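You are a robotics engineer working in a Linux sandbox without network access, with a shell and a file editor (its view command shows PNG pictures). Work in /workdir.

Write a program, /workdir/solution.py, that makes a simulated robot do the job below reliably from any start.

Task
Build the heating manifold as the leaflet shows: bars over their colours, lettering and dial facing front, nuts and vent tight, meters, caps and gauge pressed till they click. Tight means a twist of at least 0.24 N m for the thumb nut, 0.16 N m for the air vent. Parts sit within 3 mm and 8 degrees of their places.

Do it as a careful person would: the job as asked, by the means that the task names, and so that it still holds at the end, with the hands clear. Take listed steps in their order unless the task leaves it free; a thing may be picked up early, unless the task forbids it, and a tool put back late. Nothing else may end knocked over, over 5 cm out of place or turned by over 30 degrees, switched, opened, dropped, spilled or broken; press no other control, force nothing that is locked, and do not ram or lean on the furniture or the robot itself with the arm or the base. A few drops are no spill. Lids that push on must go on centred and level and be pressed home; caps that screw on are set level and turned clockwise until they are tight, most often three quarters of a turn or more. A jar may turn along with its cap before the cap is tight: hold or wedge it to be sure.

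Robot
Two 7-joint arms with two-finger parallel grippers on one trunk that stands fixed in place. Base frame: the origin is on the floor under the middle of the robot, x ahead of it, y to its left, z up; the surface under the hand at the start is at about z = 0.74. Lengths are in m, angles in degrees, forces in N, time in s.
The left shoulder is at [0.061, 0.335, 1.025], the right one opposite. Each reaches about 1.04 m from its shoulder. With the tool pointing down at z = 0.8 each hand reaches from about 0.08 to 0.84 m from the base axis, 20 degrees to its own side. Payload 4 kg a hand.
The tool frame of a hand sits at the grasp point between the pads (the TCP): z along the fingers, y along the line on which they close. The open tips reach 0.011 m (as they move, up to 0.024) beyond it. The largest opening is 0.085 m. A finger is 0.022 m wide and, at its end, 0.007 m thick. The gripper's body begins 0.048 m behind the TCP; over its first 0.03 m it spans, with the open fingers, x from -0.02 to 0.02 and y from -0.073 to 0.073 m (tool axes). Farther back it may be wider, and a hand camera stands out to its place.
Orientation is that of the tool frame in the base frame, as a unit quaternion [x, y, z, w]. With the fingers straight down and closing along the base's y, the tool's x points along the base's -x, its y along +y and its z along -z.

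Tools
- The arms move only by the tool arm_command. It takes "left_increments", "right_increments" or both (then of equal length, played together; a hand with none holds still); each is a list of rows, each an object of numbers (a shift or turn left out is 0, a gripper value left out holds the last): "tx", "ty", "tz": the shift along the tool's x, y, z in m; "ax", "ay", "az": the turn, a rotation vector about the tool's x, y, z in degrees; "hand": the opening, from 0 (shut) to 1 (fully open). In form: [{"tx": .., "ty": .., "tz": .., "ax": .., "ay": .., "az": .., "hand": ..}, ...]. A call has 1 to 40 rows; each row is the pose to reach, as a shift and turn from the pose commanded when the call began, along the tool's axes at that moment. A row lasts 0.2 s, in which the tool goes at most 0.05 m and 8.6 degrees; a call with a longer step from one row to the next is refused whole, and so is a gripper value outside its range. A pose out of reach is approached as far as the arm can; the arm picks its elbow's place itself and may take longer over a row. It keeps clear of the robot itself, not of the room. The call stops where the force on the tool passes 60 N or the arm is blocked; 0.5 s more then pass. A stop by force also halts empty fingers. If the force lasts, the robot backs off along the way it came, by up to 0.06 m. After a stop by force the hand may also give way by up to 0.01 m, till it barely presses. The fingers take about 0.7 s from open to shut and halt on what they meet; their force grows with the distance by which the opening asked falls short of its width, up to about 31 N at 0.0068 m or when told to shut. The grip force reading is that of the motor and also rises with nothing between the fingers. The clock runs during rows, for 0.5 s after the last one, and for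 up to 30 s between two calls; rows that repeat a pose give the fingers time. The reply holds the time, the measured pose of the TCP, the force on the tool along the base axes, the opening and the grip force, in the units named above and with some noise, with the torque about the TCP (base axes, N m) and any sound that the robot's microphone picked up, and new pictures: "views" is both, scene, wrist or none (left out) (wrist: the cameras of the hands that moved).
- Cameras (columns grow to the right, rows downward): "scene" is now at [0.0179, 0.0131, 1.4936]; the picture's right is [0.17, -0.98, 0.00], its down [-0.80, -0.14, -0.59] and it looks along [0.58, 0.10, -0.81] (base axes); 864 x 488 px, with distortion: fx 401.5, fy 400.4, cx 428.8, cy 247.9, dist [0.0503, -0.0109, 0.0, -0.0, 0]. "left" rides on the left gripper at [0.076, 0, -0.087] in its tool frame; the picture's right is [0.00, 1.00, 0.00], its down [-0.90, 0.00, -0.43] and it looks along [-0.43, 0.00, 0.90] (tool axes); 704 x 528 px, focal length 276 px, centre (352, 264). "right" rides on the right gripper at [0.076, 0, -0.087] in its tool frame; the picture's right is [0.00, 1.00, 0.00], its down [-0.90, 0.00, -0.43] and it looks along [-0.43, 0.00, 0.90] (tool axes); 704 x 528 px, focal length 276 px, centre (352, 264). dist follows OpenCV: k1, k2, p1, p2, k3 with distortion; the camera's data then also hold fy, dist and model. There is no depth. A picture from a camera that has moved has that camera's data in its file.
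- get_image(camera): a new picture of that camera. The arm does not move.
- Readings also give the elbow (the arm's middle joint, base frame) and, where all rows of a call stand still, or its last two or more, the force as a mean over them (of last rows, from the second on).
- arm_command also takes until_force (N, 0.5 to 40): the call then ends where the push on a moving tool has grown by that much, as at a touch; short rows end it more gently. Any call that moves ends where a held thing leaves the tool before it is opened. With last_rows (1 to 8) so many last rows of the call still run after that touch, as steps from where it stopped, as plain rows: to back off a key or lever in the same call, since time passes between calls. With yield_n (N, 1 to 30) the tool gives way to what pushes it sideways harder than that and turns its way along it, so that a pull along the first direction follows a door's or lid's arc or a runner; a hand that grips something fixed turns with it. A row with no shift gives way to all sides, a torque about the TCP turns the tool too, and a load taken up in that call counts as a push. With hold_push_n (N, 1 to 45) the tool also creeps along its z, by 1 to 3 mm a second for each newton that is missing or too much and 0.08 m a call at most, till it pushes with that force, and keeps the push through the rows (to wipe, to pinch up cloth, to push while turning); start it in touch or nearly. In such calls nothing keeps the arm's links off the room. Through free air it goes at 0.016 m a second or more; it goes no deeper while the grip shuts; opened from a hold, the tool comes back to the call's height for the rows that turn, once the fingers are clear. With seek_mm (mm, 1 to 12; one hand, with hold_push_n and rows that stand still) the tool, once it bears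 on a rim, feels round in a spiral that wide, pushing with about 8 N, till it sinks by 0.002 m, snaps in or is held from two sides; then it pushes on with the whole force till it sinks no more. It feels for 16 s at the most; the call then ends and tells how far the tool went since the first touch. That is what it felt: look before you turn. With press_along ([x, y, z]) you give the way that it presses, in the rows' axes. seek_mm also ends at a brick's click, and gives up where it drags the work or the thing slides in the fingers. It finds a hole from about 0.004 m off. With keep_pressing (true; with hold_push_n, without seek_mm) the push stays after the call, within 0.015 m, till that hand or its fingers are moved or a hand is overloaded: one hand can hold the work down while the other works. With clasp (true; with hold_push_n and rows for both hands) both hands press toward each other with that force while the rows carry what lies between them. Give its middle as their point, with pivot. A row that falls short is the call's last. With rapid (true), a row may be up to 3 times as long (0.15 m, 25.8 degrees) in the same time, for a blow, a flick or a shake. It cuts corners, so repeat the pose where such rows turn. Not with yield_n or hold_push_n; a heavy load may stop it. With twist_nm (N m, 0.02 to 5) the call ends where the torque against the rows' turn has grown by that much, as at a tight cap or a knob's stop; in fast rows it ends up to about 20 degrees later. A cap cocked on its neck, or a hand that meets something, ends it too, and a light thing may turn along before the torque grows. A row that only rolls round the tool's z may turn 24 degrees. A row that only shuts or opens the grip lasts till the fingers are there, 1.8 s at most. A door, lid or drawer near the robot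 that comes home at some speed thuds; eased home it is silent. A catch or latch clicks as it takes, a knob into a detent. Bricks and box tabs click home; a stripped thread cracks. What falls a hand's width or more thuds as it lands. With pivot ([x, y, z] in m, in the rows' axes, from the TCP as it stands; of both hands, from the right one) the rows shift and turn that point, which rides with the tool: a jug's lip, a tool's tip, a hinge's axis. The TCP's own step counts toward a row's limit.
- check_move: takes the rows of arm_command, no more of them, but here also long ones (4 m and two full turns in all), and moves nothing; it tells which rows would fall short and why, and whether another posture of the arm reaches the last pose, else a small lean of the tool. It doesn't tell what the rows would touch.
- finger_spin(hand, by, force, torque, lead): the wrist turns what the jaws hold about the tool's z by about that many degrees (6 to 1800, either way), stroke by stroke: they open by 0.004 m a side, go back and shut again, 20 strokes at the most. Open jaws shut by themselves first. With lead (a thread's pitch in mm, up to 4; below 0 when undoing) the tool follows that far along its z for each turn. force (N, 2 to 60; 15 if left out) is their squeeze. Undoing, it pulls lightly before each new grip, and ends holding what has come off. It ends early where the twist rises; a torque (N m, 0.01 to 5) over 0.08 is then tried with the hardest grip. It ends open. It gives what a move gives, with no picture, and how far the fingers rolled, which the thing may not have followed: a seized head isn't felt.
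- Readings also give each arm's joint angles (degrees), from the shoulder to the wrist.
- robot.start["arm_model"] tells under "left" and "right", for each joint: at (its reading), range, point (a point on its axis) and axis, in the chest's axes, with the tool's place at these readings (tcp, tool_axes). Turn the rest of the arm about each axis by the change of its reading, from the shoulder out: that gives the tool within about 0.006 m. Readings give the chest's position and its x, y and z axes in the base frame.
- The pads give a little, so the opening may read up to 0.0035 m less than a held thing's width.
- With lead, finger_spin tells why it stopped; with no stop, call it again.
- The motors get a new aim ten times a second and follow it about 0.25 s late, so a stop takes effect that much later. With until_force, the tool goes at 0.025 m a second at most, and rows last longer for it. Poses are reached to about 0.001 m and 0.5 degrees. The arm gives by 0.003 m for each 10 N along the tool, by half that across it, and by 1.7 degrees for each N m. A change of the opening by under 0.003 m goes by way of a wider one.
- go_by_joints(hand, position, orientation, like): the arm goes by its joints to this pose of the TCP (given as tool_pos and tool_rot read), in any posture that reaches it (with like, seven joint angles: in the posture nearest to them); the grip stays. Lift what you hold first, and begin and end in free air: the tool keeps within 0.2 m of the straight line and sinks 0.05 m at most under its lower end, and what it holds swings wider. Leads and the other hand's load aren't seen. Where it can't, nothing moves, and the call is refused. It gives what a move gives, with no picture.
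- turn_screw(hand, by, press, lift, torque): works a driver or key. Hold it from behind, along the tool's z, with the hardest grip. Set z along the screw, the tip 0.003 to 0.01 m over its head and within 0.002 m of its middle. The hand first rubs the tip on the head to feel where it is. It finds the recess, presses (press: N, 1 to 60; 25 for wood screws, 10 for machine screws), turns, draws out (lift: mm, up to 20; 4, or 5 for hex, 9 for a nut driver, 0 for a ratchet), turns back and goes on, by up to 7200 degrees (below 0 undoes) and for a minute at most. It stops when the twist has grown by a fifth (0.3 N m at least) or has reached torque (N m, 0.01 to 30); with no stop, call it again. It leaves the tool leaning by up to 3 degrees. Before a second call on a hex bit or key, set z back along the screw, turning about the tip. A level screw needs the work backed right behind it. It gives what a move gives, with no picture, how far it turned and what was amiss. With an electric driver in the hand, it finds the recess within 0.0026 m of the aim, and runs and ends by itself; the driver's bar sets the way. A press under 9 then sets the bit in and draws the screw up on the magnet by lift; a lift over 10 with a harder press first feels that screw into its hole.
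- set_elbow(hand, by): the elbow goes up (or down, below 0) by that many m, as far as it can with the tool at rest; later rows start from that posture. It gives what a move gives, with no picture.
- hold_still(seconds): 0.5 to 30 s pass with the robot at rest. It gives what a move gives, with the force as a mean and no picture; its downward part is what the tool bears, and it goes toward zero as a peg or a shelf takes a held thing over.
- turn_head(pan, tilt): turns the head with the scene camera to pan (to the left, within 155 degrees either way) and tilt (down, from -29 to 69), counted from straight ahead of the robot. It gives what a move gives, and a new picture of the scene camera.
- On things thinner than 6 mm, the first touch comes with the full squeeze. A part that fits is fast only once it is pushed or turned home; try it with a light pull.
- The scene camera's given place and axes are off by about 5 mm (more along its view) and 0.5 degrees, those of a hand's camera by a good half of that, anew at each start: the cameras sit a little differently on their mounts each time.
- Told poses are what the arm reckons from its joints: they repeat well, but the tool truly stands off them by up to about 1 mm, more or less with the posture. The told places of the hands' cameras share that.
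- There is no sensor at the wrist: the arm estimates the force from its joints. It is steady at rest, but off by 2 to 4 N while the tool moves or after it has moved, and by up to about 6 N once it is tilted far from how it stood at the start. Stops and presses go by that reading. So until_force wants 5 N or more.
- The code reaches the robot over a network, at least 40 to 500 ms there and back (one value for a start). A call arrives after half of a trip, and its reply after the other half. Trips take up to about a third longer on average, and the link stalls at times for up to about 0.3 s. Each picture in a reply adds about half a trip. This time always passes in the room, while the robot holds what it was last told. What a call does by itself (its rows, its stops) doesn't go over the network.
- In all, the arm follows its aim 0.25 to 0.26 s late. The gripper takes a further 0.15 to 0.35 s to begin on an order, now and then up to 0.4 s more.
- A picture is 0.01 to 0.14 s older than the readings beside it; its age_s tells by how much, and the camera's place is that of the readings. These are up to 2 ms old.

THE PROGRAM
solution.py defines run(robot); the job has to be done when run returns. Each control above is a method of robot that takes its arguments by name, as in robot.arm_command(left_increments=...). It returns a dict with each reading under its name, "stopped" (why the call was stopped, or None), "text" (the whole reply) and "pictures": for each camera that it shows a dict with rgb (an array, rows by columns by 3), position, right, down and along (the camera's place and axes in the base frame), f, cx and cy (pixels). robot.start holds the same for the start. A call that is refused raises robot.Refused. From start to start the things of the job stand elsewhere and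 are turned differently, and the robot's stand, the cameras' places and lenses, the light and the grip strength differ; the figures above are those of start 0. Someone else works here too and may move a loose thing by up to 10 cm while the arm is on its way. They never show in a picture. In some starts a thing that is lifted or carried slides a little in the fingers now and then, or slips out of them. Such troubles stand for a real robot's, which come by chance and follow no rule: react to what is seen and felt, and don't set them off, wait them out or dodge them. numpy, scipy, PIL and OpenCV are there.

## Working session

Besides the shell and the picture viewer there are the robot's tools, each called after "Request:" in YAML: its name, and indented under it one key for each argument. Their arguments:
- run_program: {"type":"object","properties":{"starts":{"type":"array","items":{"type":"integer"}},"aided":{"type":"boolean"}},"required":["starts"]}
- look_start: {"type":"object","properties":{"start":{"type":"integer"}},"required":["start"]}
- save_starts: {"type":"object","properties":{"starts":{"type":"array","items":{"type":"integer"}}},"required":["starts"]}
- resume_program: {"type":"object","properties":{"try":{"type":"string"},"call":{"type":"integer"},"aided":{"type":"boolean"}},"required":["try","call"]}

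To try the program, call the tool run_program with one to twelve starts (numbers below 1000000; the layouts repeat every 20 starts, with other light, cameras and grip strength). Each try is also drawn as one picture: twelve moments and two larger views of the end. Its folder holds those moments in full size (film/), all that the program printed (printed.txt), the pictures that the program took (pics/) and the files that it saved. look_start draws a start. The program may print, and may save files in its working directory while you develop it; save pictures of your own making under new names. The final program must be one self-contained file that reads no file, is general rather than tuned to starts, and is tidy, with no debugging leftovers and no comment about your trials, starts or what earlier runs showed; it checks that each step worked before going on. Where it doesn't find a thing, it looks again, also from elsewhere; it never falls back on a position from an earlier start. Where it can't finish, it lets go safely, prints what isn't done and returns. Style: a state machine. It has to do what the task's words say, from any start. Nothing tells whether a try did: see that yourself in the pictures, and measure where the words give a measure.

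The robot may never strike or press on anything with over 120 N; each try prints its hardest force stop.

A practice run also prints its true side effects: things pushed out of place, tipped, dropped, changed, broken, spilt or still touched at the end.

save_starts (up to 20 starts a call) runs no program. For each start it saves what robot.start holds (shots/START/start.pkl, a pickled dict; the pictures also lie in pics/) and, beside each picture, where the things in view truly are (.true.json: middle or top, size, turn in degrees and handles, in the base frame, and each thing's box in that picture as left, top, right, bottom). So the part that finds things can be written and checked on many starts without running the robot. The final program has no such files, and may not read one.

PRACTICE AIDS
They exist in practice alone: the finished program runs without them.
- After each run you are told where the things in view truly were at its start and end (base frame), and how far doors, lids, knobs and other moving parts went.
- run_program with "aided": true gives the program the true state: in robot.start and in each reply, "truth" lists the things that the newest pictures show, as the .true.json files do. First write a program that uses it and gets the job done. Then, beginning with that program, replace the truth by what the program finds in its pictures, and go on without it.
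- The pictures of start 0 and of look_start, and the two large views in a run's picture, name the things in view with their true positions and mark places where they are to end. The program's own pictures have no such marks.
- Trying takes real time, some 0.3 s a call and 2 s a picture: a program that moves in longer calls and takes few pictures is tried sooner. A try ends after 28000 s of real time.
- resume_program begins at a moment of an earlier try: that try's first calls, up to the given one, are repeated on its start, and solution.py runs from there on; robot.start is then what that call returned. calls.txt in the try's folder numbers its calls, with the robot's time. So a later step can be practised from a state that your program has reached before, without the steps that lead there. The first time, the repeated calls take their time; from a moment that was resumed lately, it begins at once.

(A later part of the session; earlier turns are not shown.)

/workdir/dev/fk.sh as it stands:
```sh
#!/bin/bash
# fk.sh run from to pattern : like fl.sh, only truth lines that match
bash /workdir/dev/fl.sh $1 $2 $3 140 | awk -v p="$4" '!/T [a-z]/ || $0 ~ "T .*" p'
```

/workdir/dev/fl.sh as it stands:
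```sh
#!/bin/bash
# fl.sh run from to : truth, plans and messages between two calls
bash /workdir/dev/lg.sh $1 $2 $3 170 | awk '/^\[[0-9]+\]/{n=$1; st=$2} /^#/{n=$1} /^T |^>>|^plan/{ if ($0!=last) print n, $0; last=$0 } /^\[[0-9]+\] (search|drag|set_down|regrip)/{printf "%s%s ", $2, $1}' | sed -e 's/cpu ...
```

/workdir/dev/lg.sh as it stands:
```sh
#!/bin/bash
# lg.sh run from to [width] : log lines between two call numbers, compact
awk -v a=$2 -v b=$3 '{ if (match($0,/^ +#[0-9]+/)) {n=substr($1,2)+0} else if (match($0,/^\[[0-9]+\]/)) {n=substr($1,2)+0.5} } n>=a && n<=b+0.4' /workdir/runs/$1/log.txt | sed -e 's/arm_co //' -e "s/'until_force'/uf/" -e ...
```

```bash
cd /workdir; cat src/e_arm.py
```

```text
# ----------------------------------------------------------------------------
# The arms
# ----------------------------------------------------------------------------

MOUNT = pose(76.3, 0, -86.5, pitch=-25.5) @ pose(yaw=90)   # the hand camera in the tool frame, as told
FARTHEST, NEAREST = 722.0, 270.0                           # of the wrist from the shoulder


class Setback(Exception):
    """A step did not go as planned."""


def course(stops, speed):
    """Rows of x, y, z, yaw, lean and roll from the first stop through the others, easing in and out of each leg."""
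    rows = [stops[0]]
    for stop in stops[1:]:
        here = rows[-1]
        count = max(norm((stop - here)[:3]) / speed, norm((stop - here)[3:]) / 7.0)
        if count > 0.02:
            paces = np.ones(int(np.ceil(count + 0.8)))
            paces[[0, -1]] = 0.6
            rows += [here + share * (stop - here) for share in np.cumsum(paces) / paces.sum()]
    return np.array(rows)


def thinned(poses):
    """The way from the first pose on, with further poses wherever a step is too long for one row."""
    result = []
    for last, tool in zip(poses, poses[1:]):
        turn, shift = Rotation.from_matrix(last[:3, :3].T @ tool[:3, :3]).as_rotvec(), (tool - last)[:3, 3]
        count = int(max(np.degrees(norm(turn)) / 8.0, norm(shift) / 47.0)) + 1
        result += [frame(last[:3, :3] @ Rotation.from_rotvec(turn * share).as_matrix(), last[:3, 3] + shift * share)
                   for share in np.arange(1, count + 1) / count]
    return result or poses


def expect_free(reply):
    if reply["stopped"]:
        raise Setback(reply["stopped"])


class Arm:
    def __init__(self, robot, side):
        self.robot, self.side = robot, side
        self.sign = 1 if side == "left" else -1
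        model = robot.start["arm_model"][side]
        chest = frame(np.array(robot.start["chest axes"]).T, 1000 * np.array(robot.start["chest position"]))
        self.shoulder, elbow, wrist, tcp = carry(chest, 1000 * np.array([*model["point"][1::2], model["tcp"]]))
        self.upper, self.fore, self.hand = norm(elbow - self.shoulder), norm(wrist - elbow), norm(tcp - wrist)
        self.mount, self.bench_tint = MOUNT, None
        self.datum = np.zeros(3)    # the told position less the one that agrees with BENCH_Z
        self.calibrated = self.parked = self.clicked = False
        self.read(robot.start)

    def read(self, reply):
        self.reply = reply
        rotation = Rotation.from_quat(reply[self.side + "_tool_rot"])
        self.tool = frame(rotation.as_matrix(), 1000 * np.array(reply[self.side + "_tool_pos"]) - self.datum)
        self.width = 1000 * reply[self.side + "_gripper_width"]
        self.joints = reply[self.side + "_joint angles"]
        self.clicked |= "snap" in str(reply.get("heard"))
        return reply

    def call(self, control, **arguments):
        self.parked = False
        try:
            return self.read(getattr(self.robot, control)(**arguments))
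        except self.robot.Refused as refusal:
            raise Setback(f"{control} was refused: {refusal}")

    def view(self):
        """The hand camera's picture of the last reply."""
        picture = self.reply["pictures"][self.side]
        tool = frame((camera_place(picture) @ inv(MOUNT))[:3, :3], self.tool[:3, 3])
        view = View(picture, tool @ self.mount, [(gripper_shape(round(self.width), False), tool)], self.bench_tint)
        self.bench_tint = view.bench_tint
        return view

    # -- reach

    def wrist(self, tool):
        return tool[:3, 3] - self.hand * tool[:3, 2] - self.shoulder

    def winding(self, tool):
        """The hand's yaw from the arm's plane, 0 to 360; the last joint's stop lies at 0."""
        return (yaw_of(tool) - heading(self.wrist(tool))) % 360

    def wrist_angles(self, tool):
        """The last three joint angles at a pose, with the elbow on top; the second is below 0 when bent back."""
        wrist, upper, fore = self.wrist(tool), self.upper, self.fore
        reach = np.clip(norm(wrist), NEAREST / 2, FARTHEST)
        bend = np.degrees(np.arccos((reach ** 2 - upper ** 2 - fore ** 2) / (2 * upper * fore)))
        lift = np.degrees(np.arccos(wrist[2] / norm(wrist))
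                          - np.arccos((reach ** 2 + upper ** 2 - fore ** 2) / (2 * reach * upper)))
        hand = pose(yaw=heading(wrist), pitch=lift + bend).T @ tool
        twist, nod, spin = heading(hand[:2, 2]), tilt_of(hand), heading([hand[2, 0], -hand[2, 1]])
        return (twist, nod, spin) if abs(twist) < 100 else (wrap(twist + 180), -nod, wrap(spin + 180))

    def within_reach(self, tool, about=None):
        """The pose tilted about a point (the TCP) just enough to be reached, and that tilt."""
        about = tool[:3, 3] if about is None else about
        outward = pose(*about, heading(about - self.shoulder))
        tilted, tilt = tool, 0.0
        while norm(self.wrist(tilted)) > FARTHEST and tilt < 50:
            tilt += 0.25
            tilted = outward @ pose(pitch=-tilt) @ inv(outward) @ tool
        return tilted, tilt

    def coordinates(self, tool=None):
        """x, y, z, yaw, lean and roll of a pose or of the hand, with the yaw counted so as not to cross the stop."""
        winding = 180 - self.sign * self.joints[6] if tool is None else self.winding(tool)
        tool = self.tool if tool is None else tool
        yaw, pitch, roll = Rotation.from_matrix((tool @ pose(pitch=180))[:3, :3]).as_euler("ZYX", degrees=True)
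        near = heading(self.wrist(tool)) + winding
        return np.array([*tool[:3, 3], near + wrap(yaw - near), -pitch, roll])

    # -- motion

    def follow(self, poses, opening=None, **options):
        """Go through the poses, one row each."""
        while poses:
            rows = []
            for tool in poses[:40]:
                step = inv(self.tool) @ tool
                turn = Rotation.from_matrix(step[:3, :3]).as_rotvec(degrees=True)
                if norm(turn) > 160:
                    break
                rows.append(dict(zip(("tx", "ty", "tz", "ax", "ay", "az"), map(float, [*step[:3, 3] / 1000, *turn]))))
                if opening is not None:
                    rows[-1]["hand"] = float(min(opening / FULL_OPENING, 1))
            poses = poses[len(rows):]
            extras = {key: value for key, value in options.items() if key != "views" or not poses}
            if self.call("arm_command", **{self.side + "_increments": rows}, **extras)["stopped"]:
                break
        return self.reply

    def travel(self, target, clearance, cruise, depth, **options):
        """Go to the target, or above it, keeping the TCP over the height that `clearance` asks of each pose.

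        The hand turns and crosses nearly upright, no deeper in than x = `depth`, and no lower than `cruise`;
        where that is None, as low as may be. A turn makes the elbow sag, so a long one is taken in legs.
        """
        def needed(stop):
            return clearance(self.within_reach(tool_pose(*stop[:2], max(stop[2], BENCH_Z + 150), *stop[3:]))[0])

        if tilt_of(target) < 130 and self.wrist_angles(target)[1] < 0 < self.joints[5]:
            bent = raised(target, needed(self.coordinates(target)) + 50 - target[2, 3])
            self.travel(tool_pose(*self.coordinates(bent)[:4]), clearance, cruise, depth)
            self.bend_wrist(bent)
        elif self.joints[5] < -15 and self.wrist_angles(target)[1] > 0:
            expect_free(self.line(raised(self.tool, 50), 30))
            self.bend_wrist(tool_pose(*self.coordinates()[:4]))
        here, there = self.coordinates(), self.coordinates(target)
        there[2] = max(there[2], needed(there))
        corners = [np.r_[min(depth, stop[0]), stop[1:4], np.clip(stop[4:], -15, 15)] for stop in (here, there)]
        if norm((there - here)[:2]) < 50 and abs(wrap(there[3] - here[3])) < 20:
            corners, cruise, there[3] = [], 0.0, here[3] + wrap(there[3] - here[3])
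        way = course([here, *corners, there], 38)
        between = [0.0, *map(needed, (way[1:] + way[:-1]) / 2), 0.0]
        lows = np.max([list(map(needed, way)), between[1:], between[:-1]], 0)
        if cruise is None:
            lows[0], lows[-1], way[:, 2] = max(lows[0], here[2]), there[2], min(here[2], there[2])
        else:
            lows[1:-1] = np.maximum(lows[1:-1], cruise)
        rows = np.arange(len(way))
        way[:, 2] = np.maximum(way[:, 2], (lows - 24 * np.maximum(abs(rows[:, None] - rows) - 0.5, 0)).max(1))
        stops = [*course([here, way[0]], 38)[1:], *way[1:], *course([way[-1], there], 38)[1:]]
        poses = [self.within_reach(tool_pose(*stop))[0] for stop in stops] or [self.tool]
        while poses:
            leg = list(itertools.takewhile(
                lambda tool: alike(poses[0], tool, np.inf, 62) and tilt_of(inv(poses[0]) @ tool) < 22, poses))
            poses = poses[len(leg):]
            self.raise_elbow()
            expect_free(self.follow(thinned([self.tool] + leg), **({} if poses else options)))
        if not alike(self.tool, leg[-1], 9, 3):
            raise Setback(f"the {self.side} arm fell short of its goal")

    def line(self, target, speed, about=None, **options):
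        """Straight to the target, tilted about a point if it is out of reach."""
        here, there = self.coordinates(), self.coordinates(self.within_reach(target, about)[0])
        there[3] = here[3] + wrap(there[3] - here[3])
        poses = [tool_pose(*stop) for stop in course([here, there], speed)]
        return self.follow(poses[1:] or poses, **options)

    def grip(self, opening, **options):
        return self.follow([self.tool], opening, **options)

    def raise_elbow(self):
        """Keep the elbow above the line from shoulder to wrist, away from walls."""
        if abs(self.joints[2]) > 25:
            self.call("set_elbow", hand=self.side, by=0.3)

    def twisted(self):
        """Whether the upper arm is turned so far about itself that the elbow would swing wide."""
        return abs(self.joints[2]) > 60

    def go_by_joints(self, target, like):
        expect_free(self.call("go_by_joints", hand=self.side, position=((target[:3, 3] + self.datum) / 1000).tolist(),
                              orientation=Rotation.from_matrix(target[:3, :3]).as_quat().tolist(),
                              like=[*map(float, like)]))

    def untwist(self):
        """With the upper arm upright, the first joint takes over the third one's turn."""
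        with contextlib.suppress(Setback):
            self.go_by_joints(self.tool, [self.joints[0] - self.joints[2], 0, 0, *self.joints[3:]])

    def bend_wrist(self, target):
        """Go to a pose at which the wrist is bent the other way. Rows would swing the elbow round instead."""
        swing, nod = -self.sign * heading(self.wrist(target)), self.wrist_angles(target)[1]
        self.go_by_joints(target, [swing, self.joints[1], 0, self.joints[3], 0, nod, self.joints[6]])
```

```bash
cd /workdir; bash dev/lg.sh 034_start2 540 556 | cut -c1-260
```

```text
#540 t1145 r n9 -> [706.4,-307.5,882.4] w85.3 F[-1.1,1.5,-0.4] g0 T-0.24 j3,7 27,-28 ey-244   
#541 t1146 set_el r n0 {'by': 0.3} -> [706.3,-307.8,882.3] w85.3 F[0,1.8,-0.2] g0 T-0.23 j3,7 22,-31 ey-256   
#542 t1150 r n12 pic -> [791,-485.9,860.9] w85.3 F[-1.2,3.1,1] g0 T-0.14 j3,7 38,-79 ey-322   
match gauge [-0.3,-0.5,0,0.3]
plan gauge right gauge [791.3,-510.4,745,-87.9,0] hand yaw 92 lean -20  cpu 0.1
[542] grasp gauge
#543 t1152 r n1 -> [790.9,-485.8,861] w35.3 F[-1.4,3.1,0.7] g0 T-0.14 j3,7 38,-79 ey-322   
#544 t1153 r n2 -> [788.5,-490.3,841.3] w35.3 F[-2.5,2.7,-0.4] g0 T-0.1 j3,7 37,-78 ey-326   
#545 t1155 r n8 {uf: 12} -> [790.6,-504.2,809.5] w35.3 F[-0.4,2.6,0.1] g0 T-0.18 j3,7 37,-78 ey-331   
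#546 t1157 r n1 -> [790.5,-504.2,809.8] w22.0 F[-0.7,2.4,0.5] g44 T-0.2 j3,7 37,-78 ey-331   
#547 t1158 r n4 -> [790.5,-504.2,831.8] w22.0 F[-1.4,2.1,-3] g43 T-0.18 j3,7 37,-78 ey-335   
[547] carry gauge
#548 t1160 set_el r n0 {'by': 0.3} -> [790.6,-504.3,831.7] w22.0 F[-0.8,2.4,-2] g44 T-0.24 j3,7 26,-80 ey-347   
#549 t1163 r n12 -> [705.9,-282.4,838.2] w22.3 F[-0.2,0.4,2.4] g44 T-0.25 j3,7 5,-40 ey-278   
#550 t1164 r n4 -> [677.3,-181.1,862.2] w28.4 F[-1.3,0.6,-0.4] g0 T-0.13 j3,7 -4,-24 ey-268   
#551 t1166 r n1 -> [677.5,-180.8,862.5] w0.0 F[-0.8,0.4,-0.4] g32 T-0.24 j3,7 -4,-23 ey-268   
>> HOOK drop gauge [692,-232,831]
>> gauge: slip
[551] recover gauge
#552 t1166 r n1 -> [677.5,-180.8,862.5] w0.0 F[-0.7,0.4,-0.3] g32 T-0.21 j3,7 -4,-23 ey-268   
#553 t1168 r n2 -> [677.1,-180.6,877.4] w0.0 F[-1.1,0.1,-0.9] g32 T-0.27 j3,7 -4,-23 ey-270   
#554 t1170 r n1 pic -> [677.2,-180.7,877] w85.3 F[-1.3,0.2,-0.5] g0 T-0.23 j3,7 -4,-23 ey-270   
[554] choose gauge
[554] search gauge
#555 t1171 r n3 pic -> [678.2,-181.6,901] w85.3 F[-1.3,-1.3,-1.2] g0 T-0.3 j3,7 -12,-6 ey-302   
match gauge None
#556 t1176 r n10 -> [677.9,-180.2,900.6] w85.3 F[-1.7,1.1,0] g0 T-0.13 j3,7 13,-69 ey-197   
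```

```bash
cd /workdir; cat src/b_parts.py
```

```text
# ----------------------------------------------------------------------------
# The gripper and its grips
# ----------------------------------------------------------------------------

FULL_OPENING = 85
INSET = 4.0              # a part is pinched this far from the finger tips
ALL_ROUND, ACROSS = range(0, 360, 15), (0, 180)
LEANS = (0, 10, -10, 20, -20, 30, -30)


def gripper_tip(width):
    """How far the finger tips reach beyond the TCP at this opening."""
    return np.sqrt(57.15 ** 2 - (width / 2 - 5.4) ** 2) - 32.9


@lru_cache(maxsize=None)
def gripper_shape(width, whole=True):
    """The fingers and the palm; the whole of it includes the wrist and the camera."""
    tip, y = gripper_tip(width), width / 2
    prisms = [Prism(rectangle(40, 80), -100, -47, step=12)]
    if whole:
        prisms += [Prism(circle(42, sides=8), -360, -97, step=30), Prism(rectangle(36, 32, 82), -120, -81, step=12),
                   Prism(rectangle(70, 110, 45), -220, -128, step=30)]
    for side in (1, -1):
        for half, outline in ((11, [(y, tip), (y + 7, tip), (y + 7, tip - 38), (y, tip - 38)]),
                              (8, [(y + 7, tip - 6), (y + 13, tip - 6), (y + 13, tip - 42), (y + 7, tip - 42)]),
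                              (14, [(y, tip - 37), (y + 14, tip - 38), (y + 31, tip - 45), (69, tip - 100), (y, -70)]),
                              (19.5, [(y + 1, tip - 44), (y + 12, tip - 44), (22, -85), (6, -85)])):
            prisms.append(Prism(np.array(outline) * [side, 1], -half, half, place=ALONG_X, step=8))
    return Shape([], prisms)


@dataclass(eq=False)
class Grip:
    place: np.ndarray       # the tool in the part's frame
    width: float            # of the part between the fingers
    opening: int            # of the fingers on their way in and out
    cost: float

    def pinch(self):
        """The middle between the pads' ends, in the tool's frame."""
        return pose(z=gripper_tip(self.width) - INSET)


def grips(width, tip, yaws=ALL_ROUND, leans=LEANS, offsets=(0,), best_lean=0, slack=13):
    """Grips at offsets along a part's x, with the finger tips `tip` above its underside."""
    result = []
    for x, yaw, lean in itertools.product(offsets, yaws, leans):
        slant = np.radians(abs(lean))
        pinch = tool_pose(x, 0, tip + 11 * np.sin(slant) + INSET * np.cos(slant), yaw, lean)
        result.append(Grip(pinch @ pose(z=INSET - gripper_tip(width)), width, round(width + slack),
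                           0.06 * (abs(lean) - best_lean) ** 2 + abs(x - offsets[0])))
    return result


# ----------------------------------------------------------------------------
# The kit and its surroundings. A thing's origin is the middle of its underside.
# ----------------------------------------------------------------------------

BENCH_Z = 740.0
ROW_Y = 45.0             # the bars lie this far before and behind the bracket's middle
STUD_X = 125.0
PORT_X = (-78.0, -28.0, 22.0, 76.0)
CRADLE_Z = 42.0          # the bars' underside above the bench
STAND_Z = 28.0           # the same on their stand
RACK_Z = 5.0             # floor of the rack's holes
RACK_HOLES = [(x, y) for y in (32, -32) for x in (-90, -30, 30, 90)]


@dataclass(eq=False)
class Kind:
    """A sort of thing, in one of the ways in which it can rest."""
    name: str
    shape: Shape
    paint: list                     # colours, each with points that show it
    repeat: int = 0                 # it looks the same after this turn; 0 for a round thing
    grips: list = ()
    signs: list = ()                # the faces that tell its sides apart
    part: "Kind" = None             # the same thing upright
    righting: "Way" = None          # how to turn it toward that
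    rest: np.ndarray = field(default_factory=pose)  # the pose of the upright thing in this kind's frame
    twin: tuple = None              # the kind and the pose that give the same outline the other way round

    def __post_init__(self):
        self.part = self.part or self


@dataclass(eq=False)
class Sign:
    """A face at z = 0 of `place`, and how light its middle is beside its rim or, with no rim, beside the bench."""
    place: np.ndarray
    rim: float
    least: float = -np.inf
    most: float = np.inf


@dataclass(eq=False)
class Way:
    """Held by one of `grips` and let go at `release` from a spot, a part comes to rest there as `result`."""
    grips: list
    release: np.ndarray
    result: Kind


def dots(xs, ys, zs):
    return np.array(list(itertools.product(xs, ys, zs)), float)


def hoops(radius, *heights):
    return np.array([(x, y, z) for z in heights for x, y in circle(radius, sides=8)])


def bracket_kind():
    stripes = [rectangle(220.3, 40.3, 0, side * ROW_Y) for side in (1, -1)]
    prisms = [Prism(rectangle(298.5, 162.8), 2.5, 12, stripes, step=4)]
    for x in (STUD_X, -STUD_X):
        prisms += [Prism(circle(3.8, x, sides=12), 67.5, 97.7), Prism(hexagon(13.8, x, first=30), 12, 67.5)]
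        for y in (ROW_Y, -ROW_Y):
            outlines = [rectangle(45.8, 28, y, 26)]
            post = np.array([(16.5, 12), (22.9, 12), (22.9, 60), (19.9, 60), (16.5, 50)])
            outlines += [post * [side, 1] + [y, 0] for side in (1, -1)]
            prisms += [Prism(outline, x - 8.9, x + 8.9, place=ALONG_X, step=4) for outline in outlines]
    along = np.linspace(-106, 106, 8)
    around = np.r_[dots(along, (-88, 88), [6]), dots((-157, 157), (-75, 75), (0, 6))]
    paint = [("blue", dots(along, (29, 61), [12])), ("red", dots(along, (-29, -61), [12])),
             ("grey", np.r_[dots(along, (-20, 20), [12]), dots((-144, -115, 115, 144), (-76, -45, 45, 76), [12])]),
             ("bench", around)]
    return Kind("bracket", Shape(prisms), paint, 360)


def bar_kind(colour):
    prisms = [Prism(rectangle(272, 31.2), 0, 30.8, step=5)]
    for x, (outer, inner) in zip(PORT_X, [(12.9, 9.25)] * 3 + [(11.25, 6.8)]):
        prisms.append(Prism(circle(outer, x), 30.8, 43.3, [circle(inner, x)]))
    for side in (1, -1):
        prisms.append(Prism(circle(20, 0, 15.8, 16), *sorted((side * 136, side * 145.4)), place=ALONG_X, step=6))
    prisms += [Prism(circle(8.2, x, sides=8), -20, 0) for x in PORT_X[:3]]
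    shape = Shape(prisms, [Prism(rectangle(312, 26), 3, 28, step=8)])
    paint = [(colour, dots((-130, -115, -100, -53, -3, 49, 100, 115, 130), (-11, 11), (6, 26))),
             ("brass", np.r_[dots((-145, 145), (-9, 9), [20]), dots(PORT_X[:3], (-11, 11), [41])])]
    return Kind(colour + " bar", shape, paint, 360, grips(32, 8, ACROSS))


def leaflet_kind():
    """The leaflet, from the middle of its foot, with the boxes and the walls that it stands among."""
    board = Prism([(0, 0), (150, 260), (150, 0)], -212, 212, place=ALONG_Y, step=12)
    room = [Prism(rectangle(200, 1400, 180), 0, 62, step=200), Prism(rectangle(100, 1400, 210), 0, 900, step=200),
            Prism(rectangle(1400, 100, -400, 675), 0, 900, step=200)]
    across = np.linspace(-205, 205, 20)
    paint = [("grey", dots([3], across, [5])), ("bench", dots([-7], across, [0])),
             ("grey", dots([3], (-207, -200, -190, 190, 200, 207), [5])),
             ("bench", dots((4, 14, 24), (-222, 222), [0]))]
    return Kind("leaflet", Shape([board], room), paint)


def rack_kind():
    shape = Shape([Prism(rectangle(240, 110), 0, 17, [circle(9.5, *hole) for hole in RACK_HOLES[4:7]], step=4)])
    top = dots((-113, -60, 0, 60, 113), (-48, -10, 10, 48), [17])
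    around = np.r_[dots((-130, 130), (-40, 0, 40), [8]), dots((-100, -50, 0, 50), (-65, 70), [8])]
    return Kind("rack", shape, [("wood", top), ("bench", around)], 180)


def strap_kind():
    shape = Shape([Prism(rectangle(135, 20), 5.7, 15.7, [circle(4.8)], [circle(4.8)], step=4),
                   *(Prism(rectangle(5.5, 20, x), 0, 5.7) for x in (-64.75, 64.75))])
    paint = [("grey", dots((-66, -63, -45, -20, 20, 45, 63, 66), (-7, 7), (8, 14))),
             ("bench", np.r_[dots((-78, -74, 74, 78), (-4, 4), [10]), dots((-50, 50), (-22, 22), [10])])]
    return Kind("strap", shape, paint, 180, grips(20, 3, ACROSS, offsets=(0, 25, -25, 45, -45)))


BRACKET, LEAFLET, RACK, STRAP = bracket_kind(), leaflet_kind(), rack_kind(), strap_kind()
RED_BAR, BLUE_BAR = BARS = bar_kind("red"), bar_kind("blue")
LEAFLET_STEPS = Shape([], [Prism(rectangle(10, 424, x - 5), 0, x * 260 / 150, step=200) for x in range(10, 151, 10)]
                      + LEAFLET.shape.plain[:1])
STAND = Kind("stand", Shape([], [Prism(rectangle(270, 72), 0, 3, step=8),
                                 *(Prism(rectangle(16, width, x, y), 0, top, step=8) for x in (117, -117)
                                   for width, y, top in ((46, 0, STAND_Z), (4, 21, 36), (4, -21, 36)))]), [])
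NUT = Kind("thumb nut", Shape([Prism(circle(8.5, sides=16), 0, 5.8, under=[circle(4.26, sides=12)]),
                               Prism(circle(15.5), 5.8, 17.7, [circle(4.26, sides=12)])]),
           [("black", hoops(12, 8, 15))], 0, grips(31, 4))
INSERT = Kind("insert", Shape([Prism(circle(8.55, sides=16), 0, 12.7), Prism(hexagon(20), 12.7, 24, step=1.5)],
                              [Prism(circle(1.7, sides=6), 24, 30)]),
              [("brass", hoops(6.5, 4, 14, 22))], 60, grips(20, 14.5, range(30, 390, 60)))
CAP = Kind("cap", Shape([Prism(circle(16.8), 0, 36.5, under=[circle(13.1)])]),
           [("blue", hoops(13, 5, 20, 34))], 0, grips(33.6, 16),
           [Sign(pose(pitch=180), 14.5, most=0.78), Sign(pose(z=37), 14.5, least=0.78)])
COLLAR = Kind("collar", Shape([Prism(circle(16.8), 0, 24, [circle(13.1)], [circle(13.1)])]),
              [("red", hoops(15, 6, 14, 22))], 0, grips(33.6, 8))
METER = Kind("meter", Shape([Prism(circle(8.55, sides=16), 0, 12), Prism(hexagon(22), 12, 22, step=1.5),
                             Prism(circle(8, sides=16), 22, 60)]),
             [("glass", hoops(5, 36, 46, 56)), ("brass", hoops(9, 17))], 60, grips(16, 23.5))
VENT = Kind("air vent", Shape([Prism(circle(6.3, sides=12), 0, 12), Prism(circle(14), 21, 55),
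                               Prism(circle(3.6, sides=12), 55, 63.5)], [Prism(circle(10, sides=12), 12, 21)]),
            [("brass", hoops(11, 25, 38, 51))], 0, grips(31, 31))
GAUGE = Kind("gauge", Shape([Prism(circle(6.3, sides=12), 0, 12), Prism(circle(8, sides=12), 12, 26),
                             Prism(circle(22.8, 0, 48), -11, 11, place=ALONG_Y)]),
             [("black", dots((-13, 0, 13), (-7, 7), (36, 48, 60))), ("brass", hoops(4, 3, 20))],
             360, grips(22, 38, ACROSS),
             [Sign(pose(0, -11, 48, roll=90), 0, least=0.95), Sign(pose(0, 11, 48, roll=-90), 0, most=0.95)])
SCATTERED = (STRAP, NUT, INSERT, CAP, COLLAR)
RACKED = [(kind, pose(*hole, RACK_Z, 30 * (kind is METER)))
          for kind, hole in zip((METER, METER, METER, GAUGE, VENT), RACK_HOLES[:4] + RACK_HOLES[7:])]


def fallen(kind, name, rest, repeat, plain_grips, righting=None):
    """The kind as it is when its upright frame lies at `rest`."""
    paint = [(colour, carry(rest, points)) for colour, points in kind.paint]
    signs = [replace(sign, place=rest @ sign.place) for sign in kind.signs]
    return Kind(f"{kind.name} {name}", kind.shape.moved(rest), paint, repeat, plain_grips, signs, kind, righting, rest)


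def turning_grips(width, tip, turn=90, offsets=(0,)):
    """Grips that lean toward -x, so that a part can be turned by this angle with that side going up."""
    leans = [lean for lean in (0, 15, 30, 45, 60) if turn - lean <= 65]
    return [grip for yaw, side in ((0, 1), (180, -1))
            for grip in grips(width, tip, [yaw], side * np.array(leans), offsets, best_lean=turn / 2)]


def lying(kind, width, axis, waist, tilt=90, spin=0, name="on its side"):
    """A part whose top has tipped toward -x; `axis` is the height of the point `waist` above its foot."""
    rest = pose(z=axis, pitch=-tilt) @ pose(z=-waist, yaw=spin)
    tip, length = max(2.0, axis - 12), kind.shape.corners[:, 2].max()
    across = grips(width, tip, ACROSS) + grips(width, tip, ACROSS, offsets=(6, -6), slack=7)
    aslant = [replace(grip, cost=grip.cost + 20) for grip in grips(width, tip, (25, 155, 205, 335), slack=20)]
    along = grips(length, tip, (90, 270), offsets=[waist - length / 2], best_lean=-10) if abs(tilt - 90) < 10 else []
    return fallen(kind, name, rest, 360, across + aslant + along, Way(turning_grips(width, tip, tilt), inv(rest), kind))


def upturned(side, width, axis, waist, tip, tilt=180):
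    """A part on its head. It is righted by way of its `side`."""
    rest, level = pose(z=axis, pitch=-tilt) @ pose(z=-waist), tilt == 180
    return fallen(side.part, "upside down", rest, 0 if level else 360,
                  grips(width, tip, ALL_ROUND if level else ACROSS),
                  Way(turning_grips(width, tip, tilt - 90), side.rest @ inv(rest), side))


LYING_CAP, LYING_NUT, LYING_INSERT = lying(CAP, 33.6, 16.8, 20), lying(NUT, 31, 15.5, 12), lying(INSERT, 21.5, 10, 18)
UPTURNED_CAP = upturned(LYING_CAP, 33.6, 17, 20, 9)
DIAL_UP = lying(GAUGE, 45.5, 11, 48, spin=90, name="on its back")
DIAL_DOWN = lying(GAUGE, 45.5, 11, 48, spin=-90, name="on its face")
DIAL_RIGHT = lying(GAUGE, 22, 22.8, 48, 69.5, name="on its rim")
DIAL_LEFT = lying(GAUGE, 22, 22.8, 48, 69.5, 180, "on its other rim")
SIDEWAYS_STRAP = fallen(
    STRAP, "on its side", pose(0, -10.7, 10, roll=-90), 360, grips(10, 6, ACROSS, offsets=(0, 30, -30)),
    Way(grips(10, 12, ACROSS, [0], (0, 30, -30), slack=7), pose(0, 10, 0, roll=54) @ pose(0, 10.7), STRAP))
SIDEWAYS_STRAP.paint[0] = "grey", SIDEWAYS_STRAP.paint[0][1] * [1, 1, 0] + [0, 0, 19]   # its faces mirror the bench
UPTURNED_STRAP = fallen(STRAP, "upside down", pose(z=15.7, pitch=180), 180, STRAP.grips,
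                        Way(turning_grips(20, 1.5, 110, [-48]), pose(-44, 0, 65.5, pitch=110) @ pose(z=-5), STRAP))
LYING_CAP.twin, GAUGE.twin = (LYING_CAP, pose(3.5, yaw=180)), (GAUGE, pose(yaw=180))
for one, other in ((CAP, UPTURNED_CAP), (STRAP, UPTURNED_STRAP), (DIAL_UP, DIAL_DOWN), (DIAL_RIGHT, DIAL_LEFT)):
    one.twin, other.twin = (other, pose()), (one, pose())
FALLEN = [
    LYING_CAP, UPTURNED_CAP, lying(COLLAR, 33.6, 16.8, 14), lying(METER, 16, 9.7, 38, 94), lying(VENT, 31, 15, 38),
    LYING_NUT, upturned(LYING_NUT, 31, 5.7, 12, 2), lying(NUT, 31, 14.6, 12, 41, name="askew"),
    LYING_INSERT, upturned(LYING_INSERT, 21.5, 10.7, 18, 2, 144), DIAL_UP, DIAL_DOWN, DIAL_RIGHT, DIAL_LEFT,
    SIDEWAYS_STRAP, UPTURNED_STRAP,
]
```

```bash
cd /workdir; cat dev/pv.py | head -30; ls runs | tail -40; ls runs/034_start2; ls runs/034_start2/pics | sed -n '1,400p' | tr '\n' ' ' | cut -c1-6000 | tail -c 2500
```

```text
"""pv.py width run:call ... -> /tmp/a.png ; first picture at or after each call"""
exec(open('/workdir/dev/lib.py').read())
W=int(sys.argv[1]); ims=[]
for a in sys.argv[2:]:
    run,k=a.split(':'); run=glob.glob('/workdir/runs/'+run.replace('_','_start'))[0].split('/')[-1]; P=pics(run); k=min(c for c in P if c>=int(k))
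    im=cv2.imread(P[k][0])[:440]; im=cv2.resize(im,(W,W*440//704),interpolation=cv2.INTER_AREA); cv2.putText(im,f'{run[9:]}:{k}',(2,12),0,0.45,(0,255,255),1); ims.append(im)
n=1500//W
while len(ims)>n and len(ims)%n: ims.append(ims[0]*0)
cv2.imwrite('/tmp/a.png',np.vstack([np.hstack(ims[i:i+n]) for i in range(0,len(ims),n)]))
027_start401
027_start402
027_start403
027_start404
027_start405
027_start406
027_start407
027_start408
027_start409
027_start410
027_start411
028_start403
029_start309
030_start12
030_start13
030_start14
030_start15
030_start16
030_start17
030_start18
030_start19
030_start400
030_start404
030_start405
030_start408
031_start17
032_start18
033_start13
034_start0
034_start1
034_start10
034_start11
034_start2
034_start3
034_start4
034_start5
034_start6
034_start7
034_start8
034_start9
calls.txt
ck
film
film.png
log.txt
pics
printed.txt
solution.py
on 335_right.png 343_right.json 343_right.png 349_right.json 349_right.png 353_right.json 353_right.png 365_right.json 365_right.png 371_right.json 371_right.png 374_left.json 374_left.png 381_left.json 381_left.png 388_left.json 388_left.png 390_right.json 390_right.png 401_right.json 401_right.png 402_right.json 402_right.png 407_right.json 407_right.png 417_right.json 417_right.png 424_right.json 424_right.png 427_left.json 427_left.png 433_left.json 433_left.png 439_left.json 439_left.png 441_right.json 441_right.png 445_right.json 445_right.png 447_right.json 447_right.png 449_right.json 449_right.png 455_right.json 455_right.png 461_right.json 461_right.png 462_right.json 462_right.png 469_right.json 469_right.png 475_right.json 475_right.png 476_right.json 476_right.png 482_right.json 482_right.png 488_right.json 488_right.png 491_right.json 491_right.png 501_right.json 501_right.png 502_right.json 502_right.png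 504_right.json 504_right.png 511_right.json 511_right.png 518_right.json 518_right.png 523_right.json 523_right.png 533_right.json 533_right.png 539_right.json 539_right.png 542_right.json 542_right.png 549_right.json 549_right.png 556_right.json 556_right.png 557_right.json 557_right.png 563_right.json 563_right.png 569_right.json 569_right.png 571_right.json 571_right.png 577_right.json 577_right.png 583_right.json 583_right.png 584_right.json 584_right.png 590_right.json 590_right.png 597_right.json 597_right.png 600_right.json 600_right.png 612_right.json 612_right.png 613_right.json 613_right.png 615_right.json 615_right.png 616_right.json 616_right.png 618_right.json 618_right.png 621_right.json 621_right.png 625_right.json 625_right.png 626_right.json 626_right.png 628_right.json 628_right.png 637_right.json 637_right.png 638_right.json 638_right.png 641_right.json 641_right.png 644_right.json 644_right.png 647_right.json 647_right.png 648_right.json 648_right.png 650_right.json 650_right.png 653_right.json 653_right.png 654_right.json 654_right.png 656_right.json 656_right.png 665_right.json 665_right.png 667_right.json 667_right.png 671_right.json 671_right.png 673_right.json 673_right.png 675_right.json 675_right.png 678_right.json 678_right.png 680_right.json 680_right.png 683_right.json 683_right.png 685_right.json 685_right.png 687_right.json 687_right.png 689_right.json 689_right.png 692_right.json 692_right.png 694_right.json 694_right.png 696_right.json 696_right.png 698_right.json 698_right.png 700_right.json 700_right.png 
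```

```bash
cd /workdir; python3 dev/pv.py 500 034_2:539 034_2:542 034_2:549 034_2:556 034_2:557 034_2:563; bash dev/fk.sh 034_start2 530 640 rack | cut -c1-200 | head -70; tail -12 runs/034_start2/printed.txt | cut -c1-400
```

```text
[539] plan right gauge [791,-510,745,-88,0] 92 lean -20  
#542 plan right gauge [791,-510,745,-87,0] 92 lean -20  
#551 >> HOOK drop gauge [692,-232,831]
#551 >> gauge: slip
search[554] #557 >> hunt 130 gauge s0.69  on its face [728,-240,753] 4
#563 >> hunt 30 gauge s0.42  on its face [727,-241,758] 4
[563] plan right gauge on its back [718,-231,746,-46,4] 134 lean -0 RELAY gauge on its back[430,90,740,60,0] 
#569 plan right gauge on its back [718,-229,746,-51,4] 129 lean 0 RELAY gauge on its back[430,90,740,90,0] 
#574 >> gauge: the fingers met something
[574] >> gauge: the gauge on its back is not where it was
search[578] #582 >> hunt 130 gauge s0.08  on its face [725,-239,763] 17
search[582] #587 >> hunt 130 gauge s0.60  on its face [723,-234,758] 7
#593 >> hunt 30 gauge s0.46  on its face [722,-239,759] 17
[593] plan right gauge on its back [713,-226,752,-56,16] 303 lean -16 RELAY gauge on its back[350,50,740,-150,0] 
#596 plan right gauge on its back [715,-229,751,-54,16] 304 lean -17 RELAY gauge on its back[350,50,740,-150,0] 
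#601 >> gauge: the fingers met something
[601] >> gauge: the gauge on its back is not where it was
search[605] #610 >> hunt 130 gauge s0.61  on its back [725,-238,758] 8
#617 >> hunt 30 gauge s0.06  on its face [724,-238,760] 14
search[617] #622 >> hunt 130 gauge s0.00
search[622] #626 >> hunt 130 gauge s0.33  on its rim [710,-40,822] 38
search[626] #630 >> hunt 130 gauge s0.00
search[630] #634 >> hunt 130 gauge s0.25  on its rim [653,-63,843] 33
search[634] #638 >> hunt 130 gauge s0.20  on its other rim [655,-61,832] 43
[638] >> HOOK skip gauge not found
#640 >> The is built.
HOOK skip gauge not found
The manifold is built.
```

View /tmp/a.png

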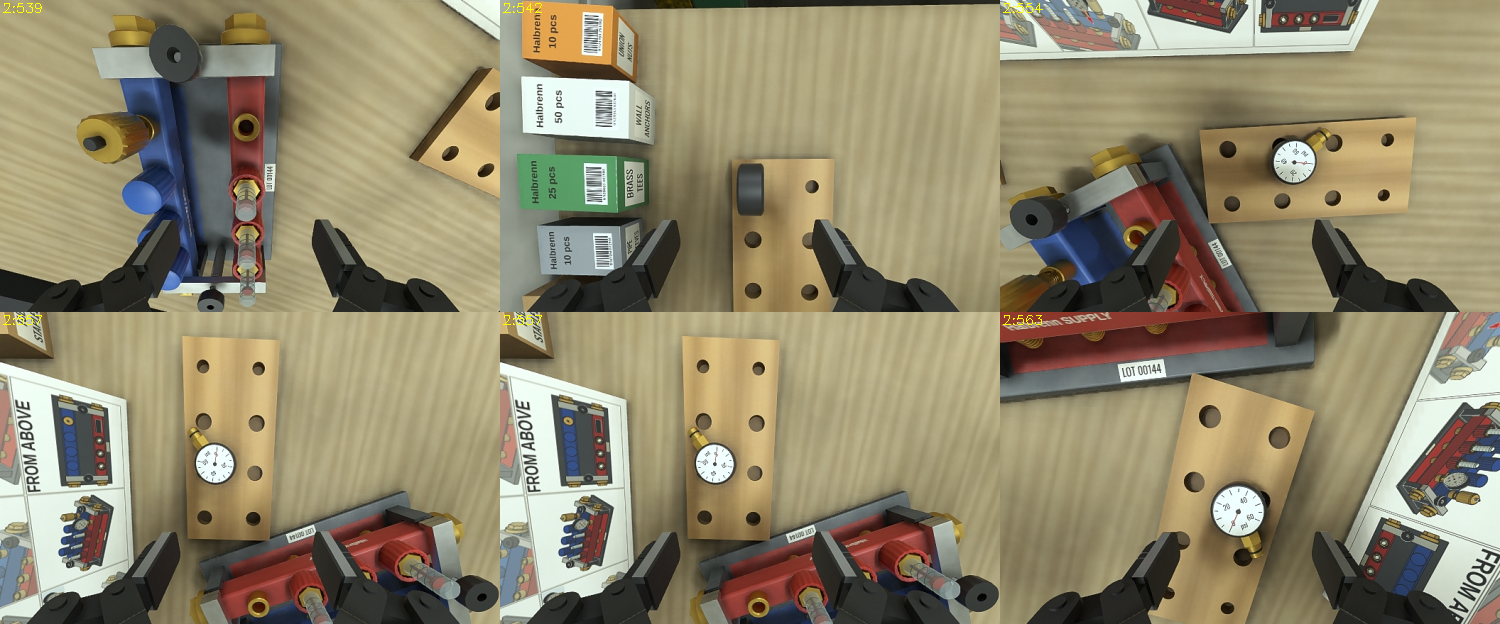

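```bash
cd /workdir; grep -n "grasp gauge" runs/034_start11/log.txt | head; bash dev/lg.sh 034_start11 572 592 | cut -c1-200; diff <(sed -n '/def grasp/,/def carry/p' src_v4/g_machine.py) <(sed -n '/def grasp/,/def carry/p' src/g_machine.py); diff <(sed -n '/def travel/,/def picture/p' src_v4/g_machine.py) <(sed -n '/def travel/,/def picture/p' src/g_machine.py)
```

```text
1271:[578] grasp gauge
#572 t1251 r n3 -> [527.6,38.5,907.6] w33.9 F[-0.2,1.8,0.3] g44 T-0.11 j3,7 -13,16 ey-176   
T red lock collar [528,38,824,-23,0]
#573 t1258 r n28 {uf: 8} -> [527.5,37.3,842.5] w33.9 F[-1,0.3,3] g44 T-0.11 j3,7 -12,15 ey-164   
[573] release collar 3
#574 t1259 r n1 -> [527.5,37.2,840.6] w46.7 F[-0.1,1.3,0.2] g0 T-0.05 j3,7 -12,15 ey-164   
#575 t1260 r n4 -> [528,37.2,861.9] w46.7 F[1.2,1.2,-0.3] g0 T-0.4 j3,7 -12,15 ey-168   
#576 t1262 r n4 -> [528.2,37.2,906.7] w46.7 F[0,-1.6,0.9] g0 T-0.21 j3,7 -12,16 ey-174   
#577 t1263 r n1 pic -> [528.2,37.2,906.7] w85.1 F[-0.9,-2.9,1.4] g0 T-0.2 j3,7 -12,16 ey-174   
[577] inspect collar 3
match collar [-0.4,-0.2,-0.5,0]
[577] choose collar 3
plan gauge right gauge [716.6,-309.4,745,-95.1,0] hand yaw 265 lean 0  cpu 0.0
[577] approach gauge
#578 t1266 r n13 pic -> [716,-309.8,863.6] w85.1 F[-0.1,2.7,-0.2] g0 T-0.08 j3,7 -18,76 ey-363   
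match gauge [-0,-0.7,0,-2.2]
plan gauge right gauge [715.9,-309.4,745,-97.3,0] hand yaw 263 lean 0  cpu 0.1
[578] grasp gauge
#579 t1268 r n1 -> [715.9,-309.7,864.2] w35.5 F[0.2,1.7,0.7] g0 T-0.12 j3,7 -18,76 ey-363   
#580 t1269 r n2 -> [715.9,-308.8,843.4] w35.5 F[0.1,-0.6,1.6] g0 T-0.11 j3,7 -17,74 ey-362   
#581 t1271 r n9 {uf: 12} -> [715.9,-309.8,806.7] w35.5 F[-0.9,2.4,-0.2] g0 T-0.09 j3,7 -17,73 ey-364   
#582 t1272 r n1 -> [716.2,-310.1,807.2] w22.1 F[0.8,0.8,-0.2] g44 T-0.04 j3,7 -17,73 ey-364   
#583 t1274 r n4 -> [715.6,-309.8,829.2] w22.1 F[-0.4,-0.4,-2.7] g44 T-0.36 j3,7 -17,73 ey-364   
[583] carry gauge
#584 t1275 r n5 -> [648.5,-207.4,834.3] w28.2 F[-0.8,-1,0.3] g0 T-0.18 j3,7 -17,63 ey-315   
#585 t1277 r n1 -> [648.7,-207.1,834.4] w0.0 F[1.4,0.8,1.5] g35 T-0.24 j3,7 -17,64 ey-315   
>> HOOK drop gauge [686,-264,832]
>> gauge: slip
[585] recover gauge
#586 t1278 r n1 -> [648.8,-207.1,834.5] w0.0 F[0.6,0.7,1.7] g35 T-0.26 j3,7 -17,64 ey-315   
#587 t1278 r n2 -> [649,-206.9,849.2] w0.0 F[0.6,-0.4,-0.5] g35 T-0.31 j3,7 -18,64 ey-316   
#588 t1280 r n1 pic -> [648.9,-206.9,849.3] w85.1 F[1.2,-0.7,0] g0 T-0.29 j3,7 -18,64 ey-316   
[588] choose gauge
[588] search gauge
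#589 t1283 r n11 -> [648.6,-207.5,887.2] w85.1 F[-1.4,0.2,0.8] g0 T-0.24 j3,7 -7,18 ey-308   
#590 t1284 r n3 pic -> [649.3,-207.4,900.5] w85.1 F[-0.8,-0.9,1.5] g0 T-0.09 j3,7 -0,1 ey-286   
match gauge None
#591 t1288 r n10 -> [649.1,-206.5,898.8] w85.1 F[-0.8,1.3,1.2] g0 T-0.33 j3,7 25,-63 ey-179   
#592 t1289 set_el r n0 {'by': 0.3} -> [649.2,-206.9,898.8] w85.1 F[-0.1,0,0.6] g0 T-0.23 j3,7 16,-68 ey-202   
6c6,7
<             load = np.vstack([carry(pose(pitch=swing) @ self.held, self.plan.thing.kind.shape.skin) for swing in (-7, 7)])
---
>             skin = self.plan.thing.kind.shape.skin
>             load = np.vstack([carry(pose(pitch=swing) @ self.held, skin) for swing in (-7, 7)])
14c15
<             return tool[2, 3] + (relief[tuple(cells(points).T[::-1])] - points[:, 2]).max() + 12
---
>             return tool[2, 3] + (lookup(relief, points) - points[:, 2]).max() + 12
```

```bash
cd /workdir; cat dev/h_mix.py; cat dev/lg.sh; sed -n 1,5p runs/027_start400/calls.txt | cut -c1-300; ls runs/027_start400 runs/027_start400/film
```

```text
import random
DROP = dict(done=set(), drag=set(), armed=None, searches=0, rng=None)
_carry0, _follow0, _search0, _choose1, _move0, _seton0 = Builder.carry, Arm.follow, Builder.search, Builder.choose, Builder.plan_move, Builder.set_on
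def rng(self):
    if DROP['rng'] is None: DROP['rng'] = random.Random(int(self.bench.bracket.place[0, 3]) + int(CFG.get('seed', 0)))
    return DROP['rng']
def carry_(self):
    chance = dict(e.split(':') for e in CFG.get('p', '').split(',') if e)
    p = next((float(v) for k, v in chance.items() if k in self.job.name), 0 if 'bar' in self.job.name else float(CFG.get('rest', 0.3)))
    if self.job.name not in DROP['done']:
        DROP['done'].add(self.job.name); DROP['searches'] = 0
        if rng(self).random() < p: DROP['armed'], DROP['left'] = self, rng(self).randrange(3, 30)
    return _carry0(self)
def follow_(self, poses, opening=None, **options):
    b = DROP['armed']
    if b is None: return _follow0(self, poses, opening, **options)
    if DROP['left'] >= len(poses) and 'views' not in options:
        DROP['left'] -= len(poses); return _follow0(self, poses, opening, **options)
    DROP['armed'] = None
    k = DROP['left'] if DROP['left'] < len(poses) else rng(b).randrange(len(poses))
    poses = (poses + [poses[-1]] * 3)[:k + 3]; rows = []
    for i, tool in enumerate(poses[:40]):
        step = inv(self.tool) @ tool; turn = Rotation.from_matrix(step[:3, :3]).as_rotvec(degrees=True)
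        rows.append(dict(zip(("tx", "ty", "tz", "ax", "ay", "az"), map(float, [*step[:3, 3] / 1000, *turn]))))
        if i >= k - 2: rows[-1]['hand'] = min(1.0, (b.plan.grip.width + 6) / 85)
    self.call("arm_command", **{self.side + "_increments": rows})
    self.grip(0)
    LOG('>> HOOK drop', b.job.name, np.round(poses[k][:3, 3]).tolist())
    raise Setback('slip')
def skip(self, why):
    if 'bar' in self.job.name: print('HOOK skip', self.job.name, why); raise StopIteration
    print('HOOK skip', self.job.name, why); self.jobs.remove(self.job); self.tries, self.failed, self.spots, self.clues = 0, [], None, []
    DROP['searches'] = 0
def search_(self):
    DROP['searches'] += 1
    if DROP['searches'] > 9 and self.job.name in DROP['done']:
        skip(self, 'not found'); return self.choose
    return _search0(self)
def choose_(self):
    if self.job and self.job in self.jobs and self.tries >= 14: skip(self, 'tries')
    return _choose1(self)
def move_(self, thing, arms):
    key = (self.job.name, thing.kind.name)
    if key not in DROP['drag'] and not thing.holder:
        DROP['drag'].add(key)
        if rng(self).random() < float(CFG.get('drag', 0)) * (3 if thing.kind.righting else 1): DROP['want'] = key
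    if DROP.get('want') == key:
        plan = Planner(self.bench, arms, thing, self.failed).to_drag()
        if plan:
            if len(arms) == 1: DROP['want'] = None; LOG('>> HOOK drag', thing.kind.name, xyz(thing.place), 'to', xyz(plan.goal))
            return plan
    return _move0(self, thing, arms)
def seton_(self, thing):
    _seton0(self, thing)
    if self.job.twist and not CFG.get('tight'): self.job.fast = True
def print(*a): LOG('>>', *a); ('HOOK skip' in str(a[0]) or 'Traceback' in str(a[0]) or str(a[0]).startswith(('Not done', 'The man'))) and _print(*a)
Builder.carry, Arm.follow, Builder.search, Builder.choose, Builder.plan_move, Builder.set_on = carry_, follow_, search_, choose_, move_, seton_
#!/bin/bash
# lg.sh run from to [width] : log lines between two call numbers, compact
awk -v a=$2 -v b=$3 '{ if (match($0,/^ +#[0-9]+/)) {n=substr($1,2)+0} else if (match($0,/^\[[0-9]+\]/)) {n=substr($1,2)+0.5} } n>=a && n<=b+0.4' /workdir/runs/$1/log.txt | sed -e 's/arm_co //' -e "s/'until_force'/uf/" -e "s/{'views': 'wrist'}/pic/" -e 's/ {} / /' -e 's/(\(left\|right\) hand)//' -e 's/^ *//' -e 's/, /,/g' -e 's/\.0\([],]\)/\1/g' | cut -c1-${4:-150}
1 1.3 s set_elbow
2 3.9 s arm_command
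3 6.4 s arm_command
4 8.4 s arm_command
5 10.9 s set_elbow
runs/027_start400:
calls.txt
ck
film
film.png
log.txt
pics
printed.txt
solution.py

runs/027_start400/film:
00_0s.png
01_38s.png
02_95s.png
03_137s.png
04_189s.png
05_265s.png
06_417s.png
07_583s.png
08_718s.png
09_843s.png
10_1042s.png
11_1185s.png
```

```bash
cd /workdir; cat /tmp/t52.py; cat dev/klib.py | head -60; ls runs/034_start2/ck | tail -20 | tr '\n' ' '
```

```text
exec(open('/workdir/dev/lib.py').read())
ims=[]
for a in sys.argv[1:]:
    run,n=a.split(':'); run=run.replace('_','_start'); v,B=pview(run,int(n)); b=B.bench
    print(a,[(t.kind.name,xyz(t.place).round().tolist()) for t in b.things if t.kind in (RACK,) or t.holder is t],[t.kind.name for t in b.missing])
    ims.append(cv2.resize(draw(v,b.shapes(),2),(750,562)))
cv2.imwrite('/tmp/a.png',np.hstack(ims))
import numpy as np, cv2, pickle
from scipy.spatial.transform import Rotation as Rot
DOWN=Rot.from_quat([0,1,0,0])
def Rz(d): return Rot.from_euler('z',d,degrees=True)
def Ry(d): return Rot.from_euler('y',d,degrees=True)
def wrap(a): return (a+180)%360-180
def att(yaw,lean=0): return Rz(yaw)*Ry(-lean)*DOWN
class Kin:
    def __init__(s,start,h):
        m=start['arm_model'][h]; s.h=h
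        C=np.array(start['chest axes'],float).T; c=np.array(start['chest position'],float)
        s.at=np.array(m['at']); s.lim=np.array(m['range'])
        s.pt=np.array(m['point'])@C.T+c; s.ax=np.array(m['axis'])@C.T; s.ax/=np.linalg.norm(s.ax,axis=1)[:,None]
        s.tcp=C@np.array(m['tcp'])+c; s.R0=Rot.from_matrix(C@np.array(m['tool_axes']).T).as_matrix()
        s.sign=-1 if h=='left' else 1
    def fk(s,q):
        R=np.eye(3);t=np.zeros(3);P=[];A=[]
        turns=Rot.from_rotvec(s.ax*np.radians(np.array(q)-s.at)[:,None]).as_matrix()
        for p,a,T in zip(s.pt,s.ax,turns):
            P.append(R@p+t);A.append(R@a)
            t=t+R@(p-T@p); R=R@T
        return R@s.tcp+t,R@s.R0,np.array(P),np.array(A)
    def ik(s,p,R,j3=0.0):
        p=np.array(p,float); M=R.as_matrix()
        w=p-0.31*M[:,2]-s.pt[1]; az=np.degrees(np.arctan2(w[1],w[0]))
        if np.linalg.norm(w)>0.733: return None
        yaw=np.degrees(np.arctan2(M[1,1],M[0,1]))-90
        q=np.array([s.sign*az,35,j3,70,0,75,wrap(180+s.sign*(yaw-az))])
        free=[0,1,3,4,5,6]
        for _ in range(60):
            pp,RR,P,A=s.fk(q)
            e=np.r_[p-pp,0.3*Rot.from_matrix(M@RR.T).as_rotvec()]
            if np.linalg.norm(e)<1e-5: break
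            J=np.r_[np.cross(A,pp-P).T,0.3*A.T][:,free]
            d=np.degrees(np.linalg.solve(J.T@J+1e-6*np.eye(6),J.T@e))
            q[free]+=d*min(1,25/np.abs(d).max())
        else: return None
        q=wrap(q)
        return q if np.all(q>s.lim[:,0]+1) and np.all(q<s.lim[:,1]-1) else None
class Arms:
    def __init__(s,robot):
        s.r=robot; s.last=robot.start; s.log=[]
        s.kin={h:Kin(robot.start,h) for h in ('left','right')} if 'arm_model' in robot.start else None
    def pose(s,h): return np.array(s.last[h+'_tool_pos']),Rot.from_quat(s.last[h+'_tool_rot'])
    def rows(s,h,p,R,step=0.045,astep=8.0,hand=None):
        p0,R0=s.pose(h)
        d=R0.inv().apply(np.array(p)-p0); w=(R0.inv()*R).as_rotvec(degrees=True)
        n=int(max(1,np.ceil(np.linalg.norm(d)/step),np.ceil(np.linalg.norm(w)/astep)))
        out=[]
        for i in range(1,n+1):
            a=i/n
            r=dict(zip(['tx','ty','tz','ax','ay','az'],map(float,np.r_[d*a,w*a])))
            if hand is not None: r['hand']=hand
            out.append(r)
        return out
    def err(s,h,p,R,tag):
        p1,R1=s.pose(h)
        print(tag,h,'t',s.last['time_s'],'err',np.round((p1-p)*1000,1),np.round((R1*R.inv()).as_rotvec(degrees=True),2),s.last[h+'_joint angles'],s.last[h+'_ft_force'],s.last['stopped'] or '')
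    def move(s,h,p,R,step=0.045,hand=None,**kw):
        rows=s.rows(h,p,R,step=step,hand=hand)
0587_examine.pk 0593_approach.pk 0593_choose.pk 0596_grasp.pk 0601_recover.pk 0605_choose.pk 0605_search.pk 0610_examine.pk 0617_choose.pk 0617_search.pk 0622_choose.pk 0622_search.pk 0626_choose.pk 0626_search.pk 0630_choose.pk 0630_search.pk 0634_choose.pk 0634_search.pk 0638_choose.pk 0638_finish.pk 
```

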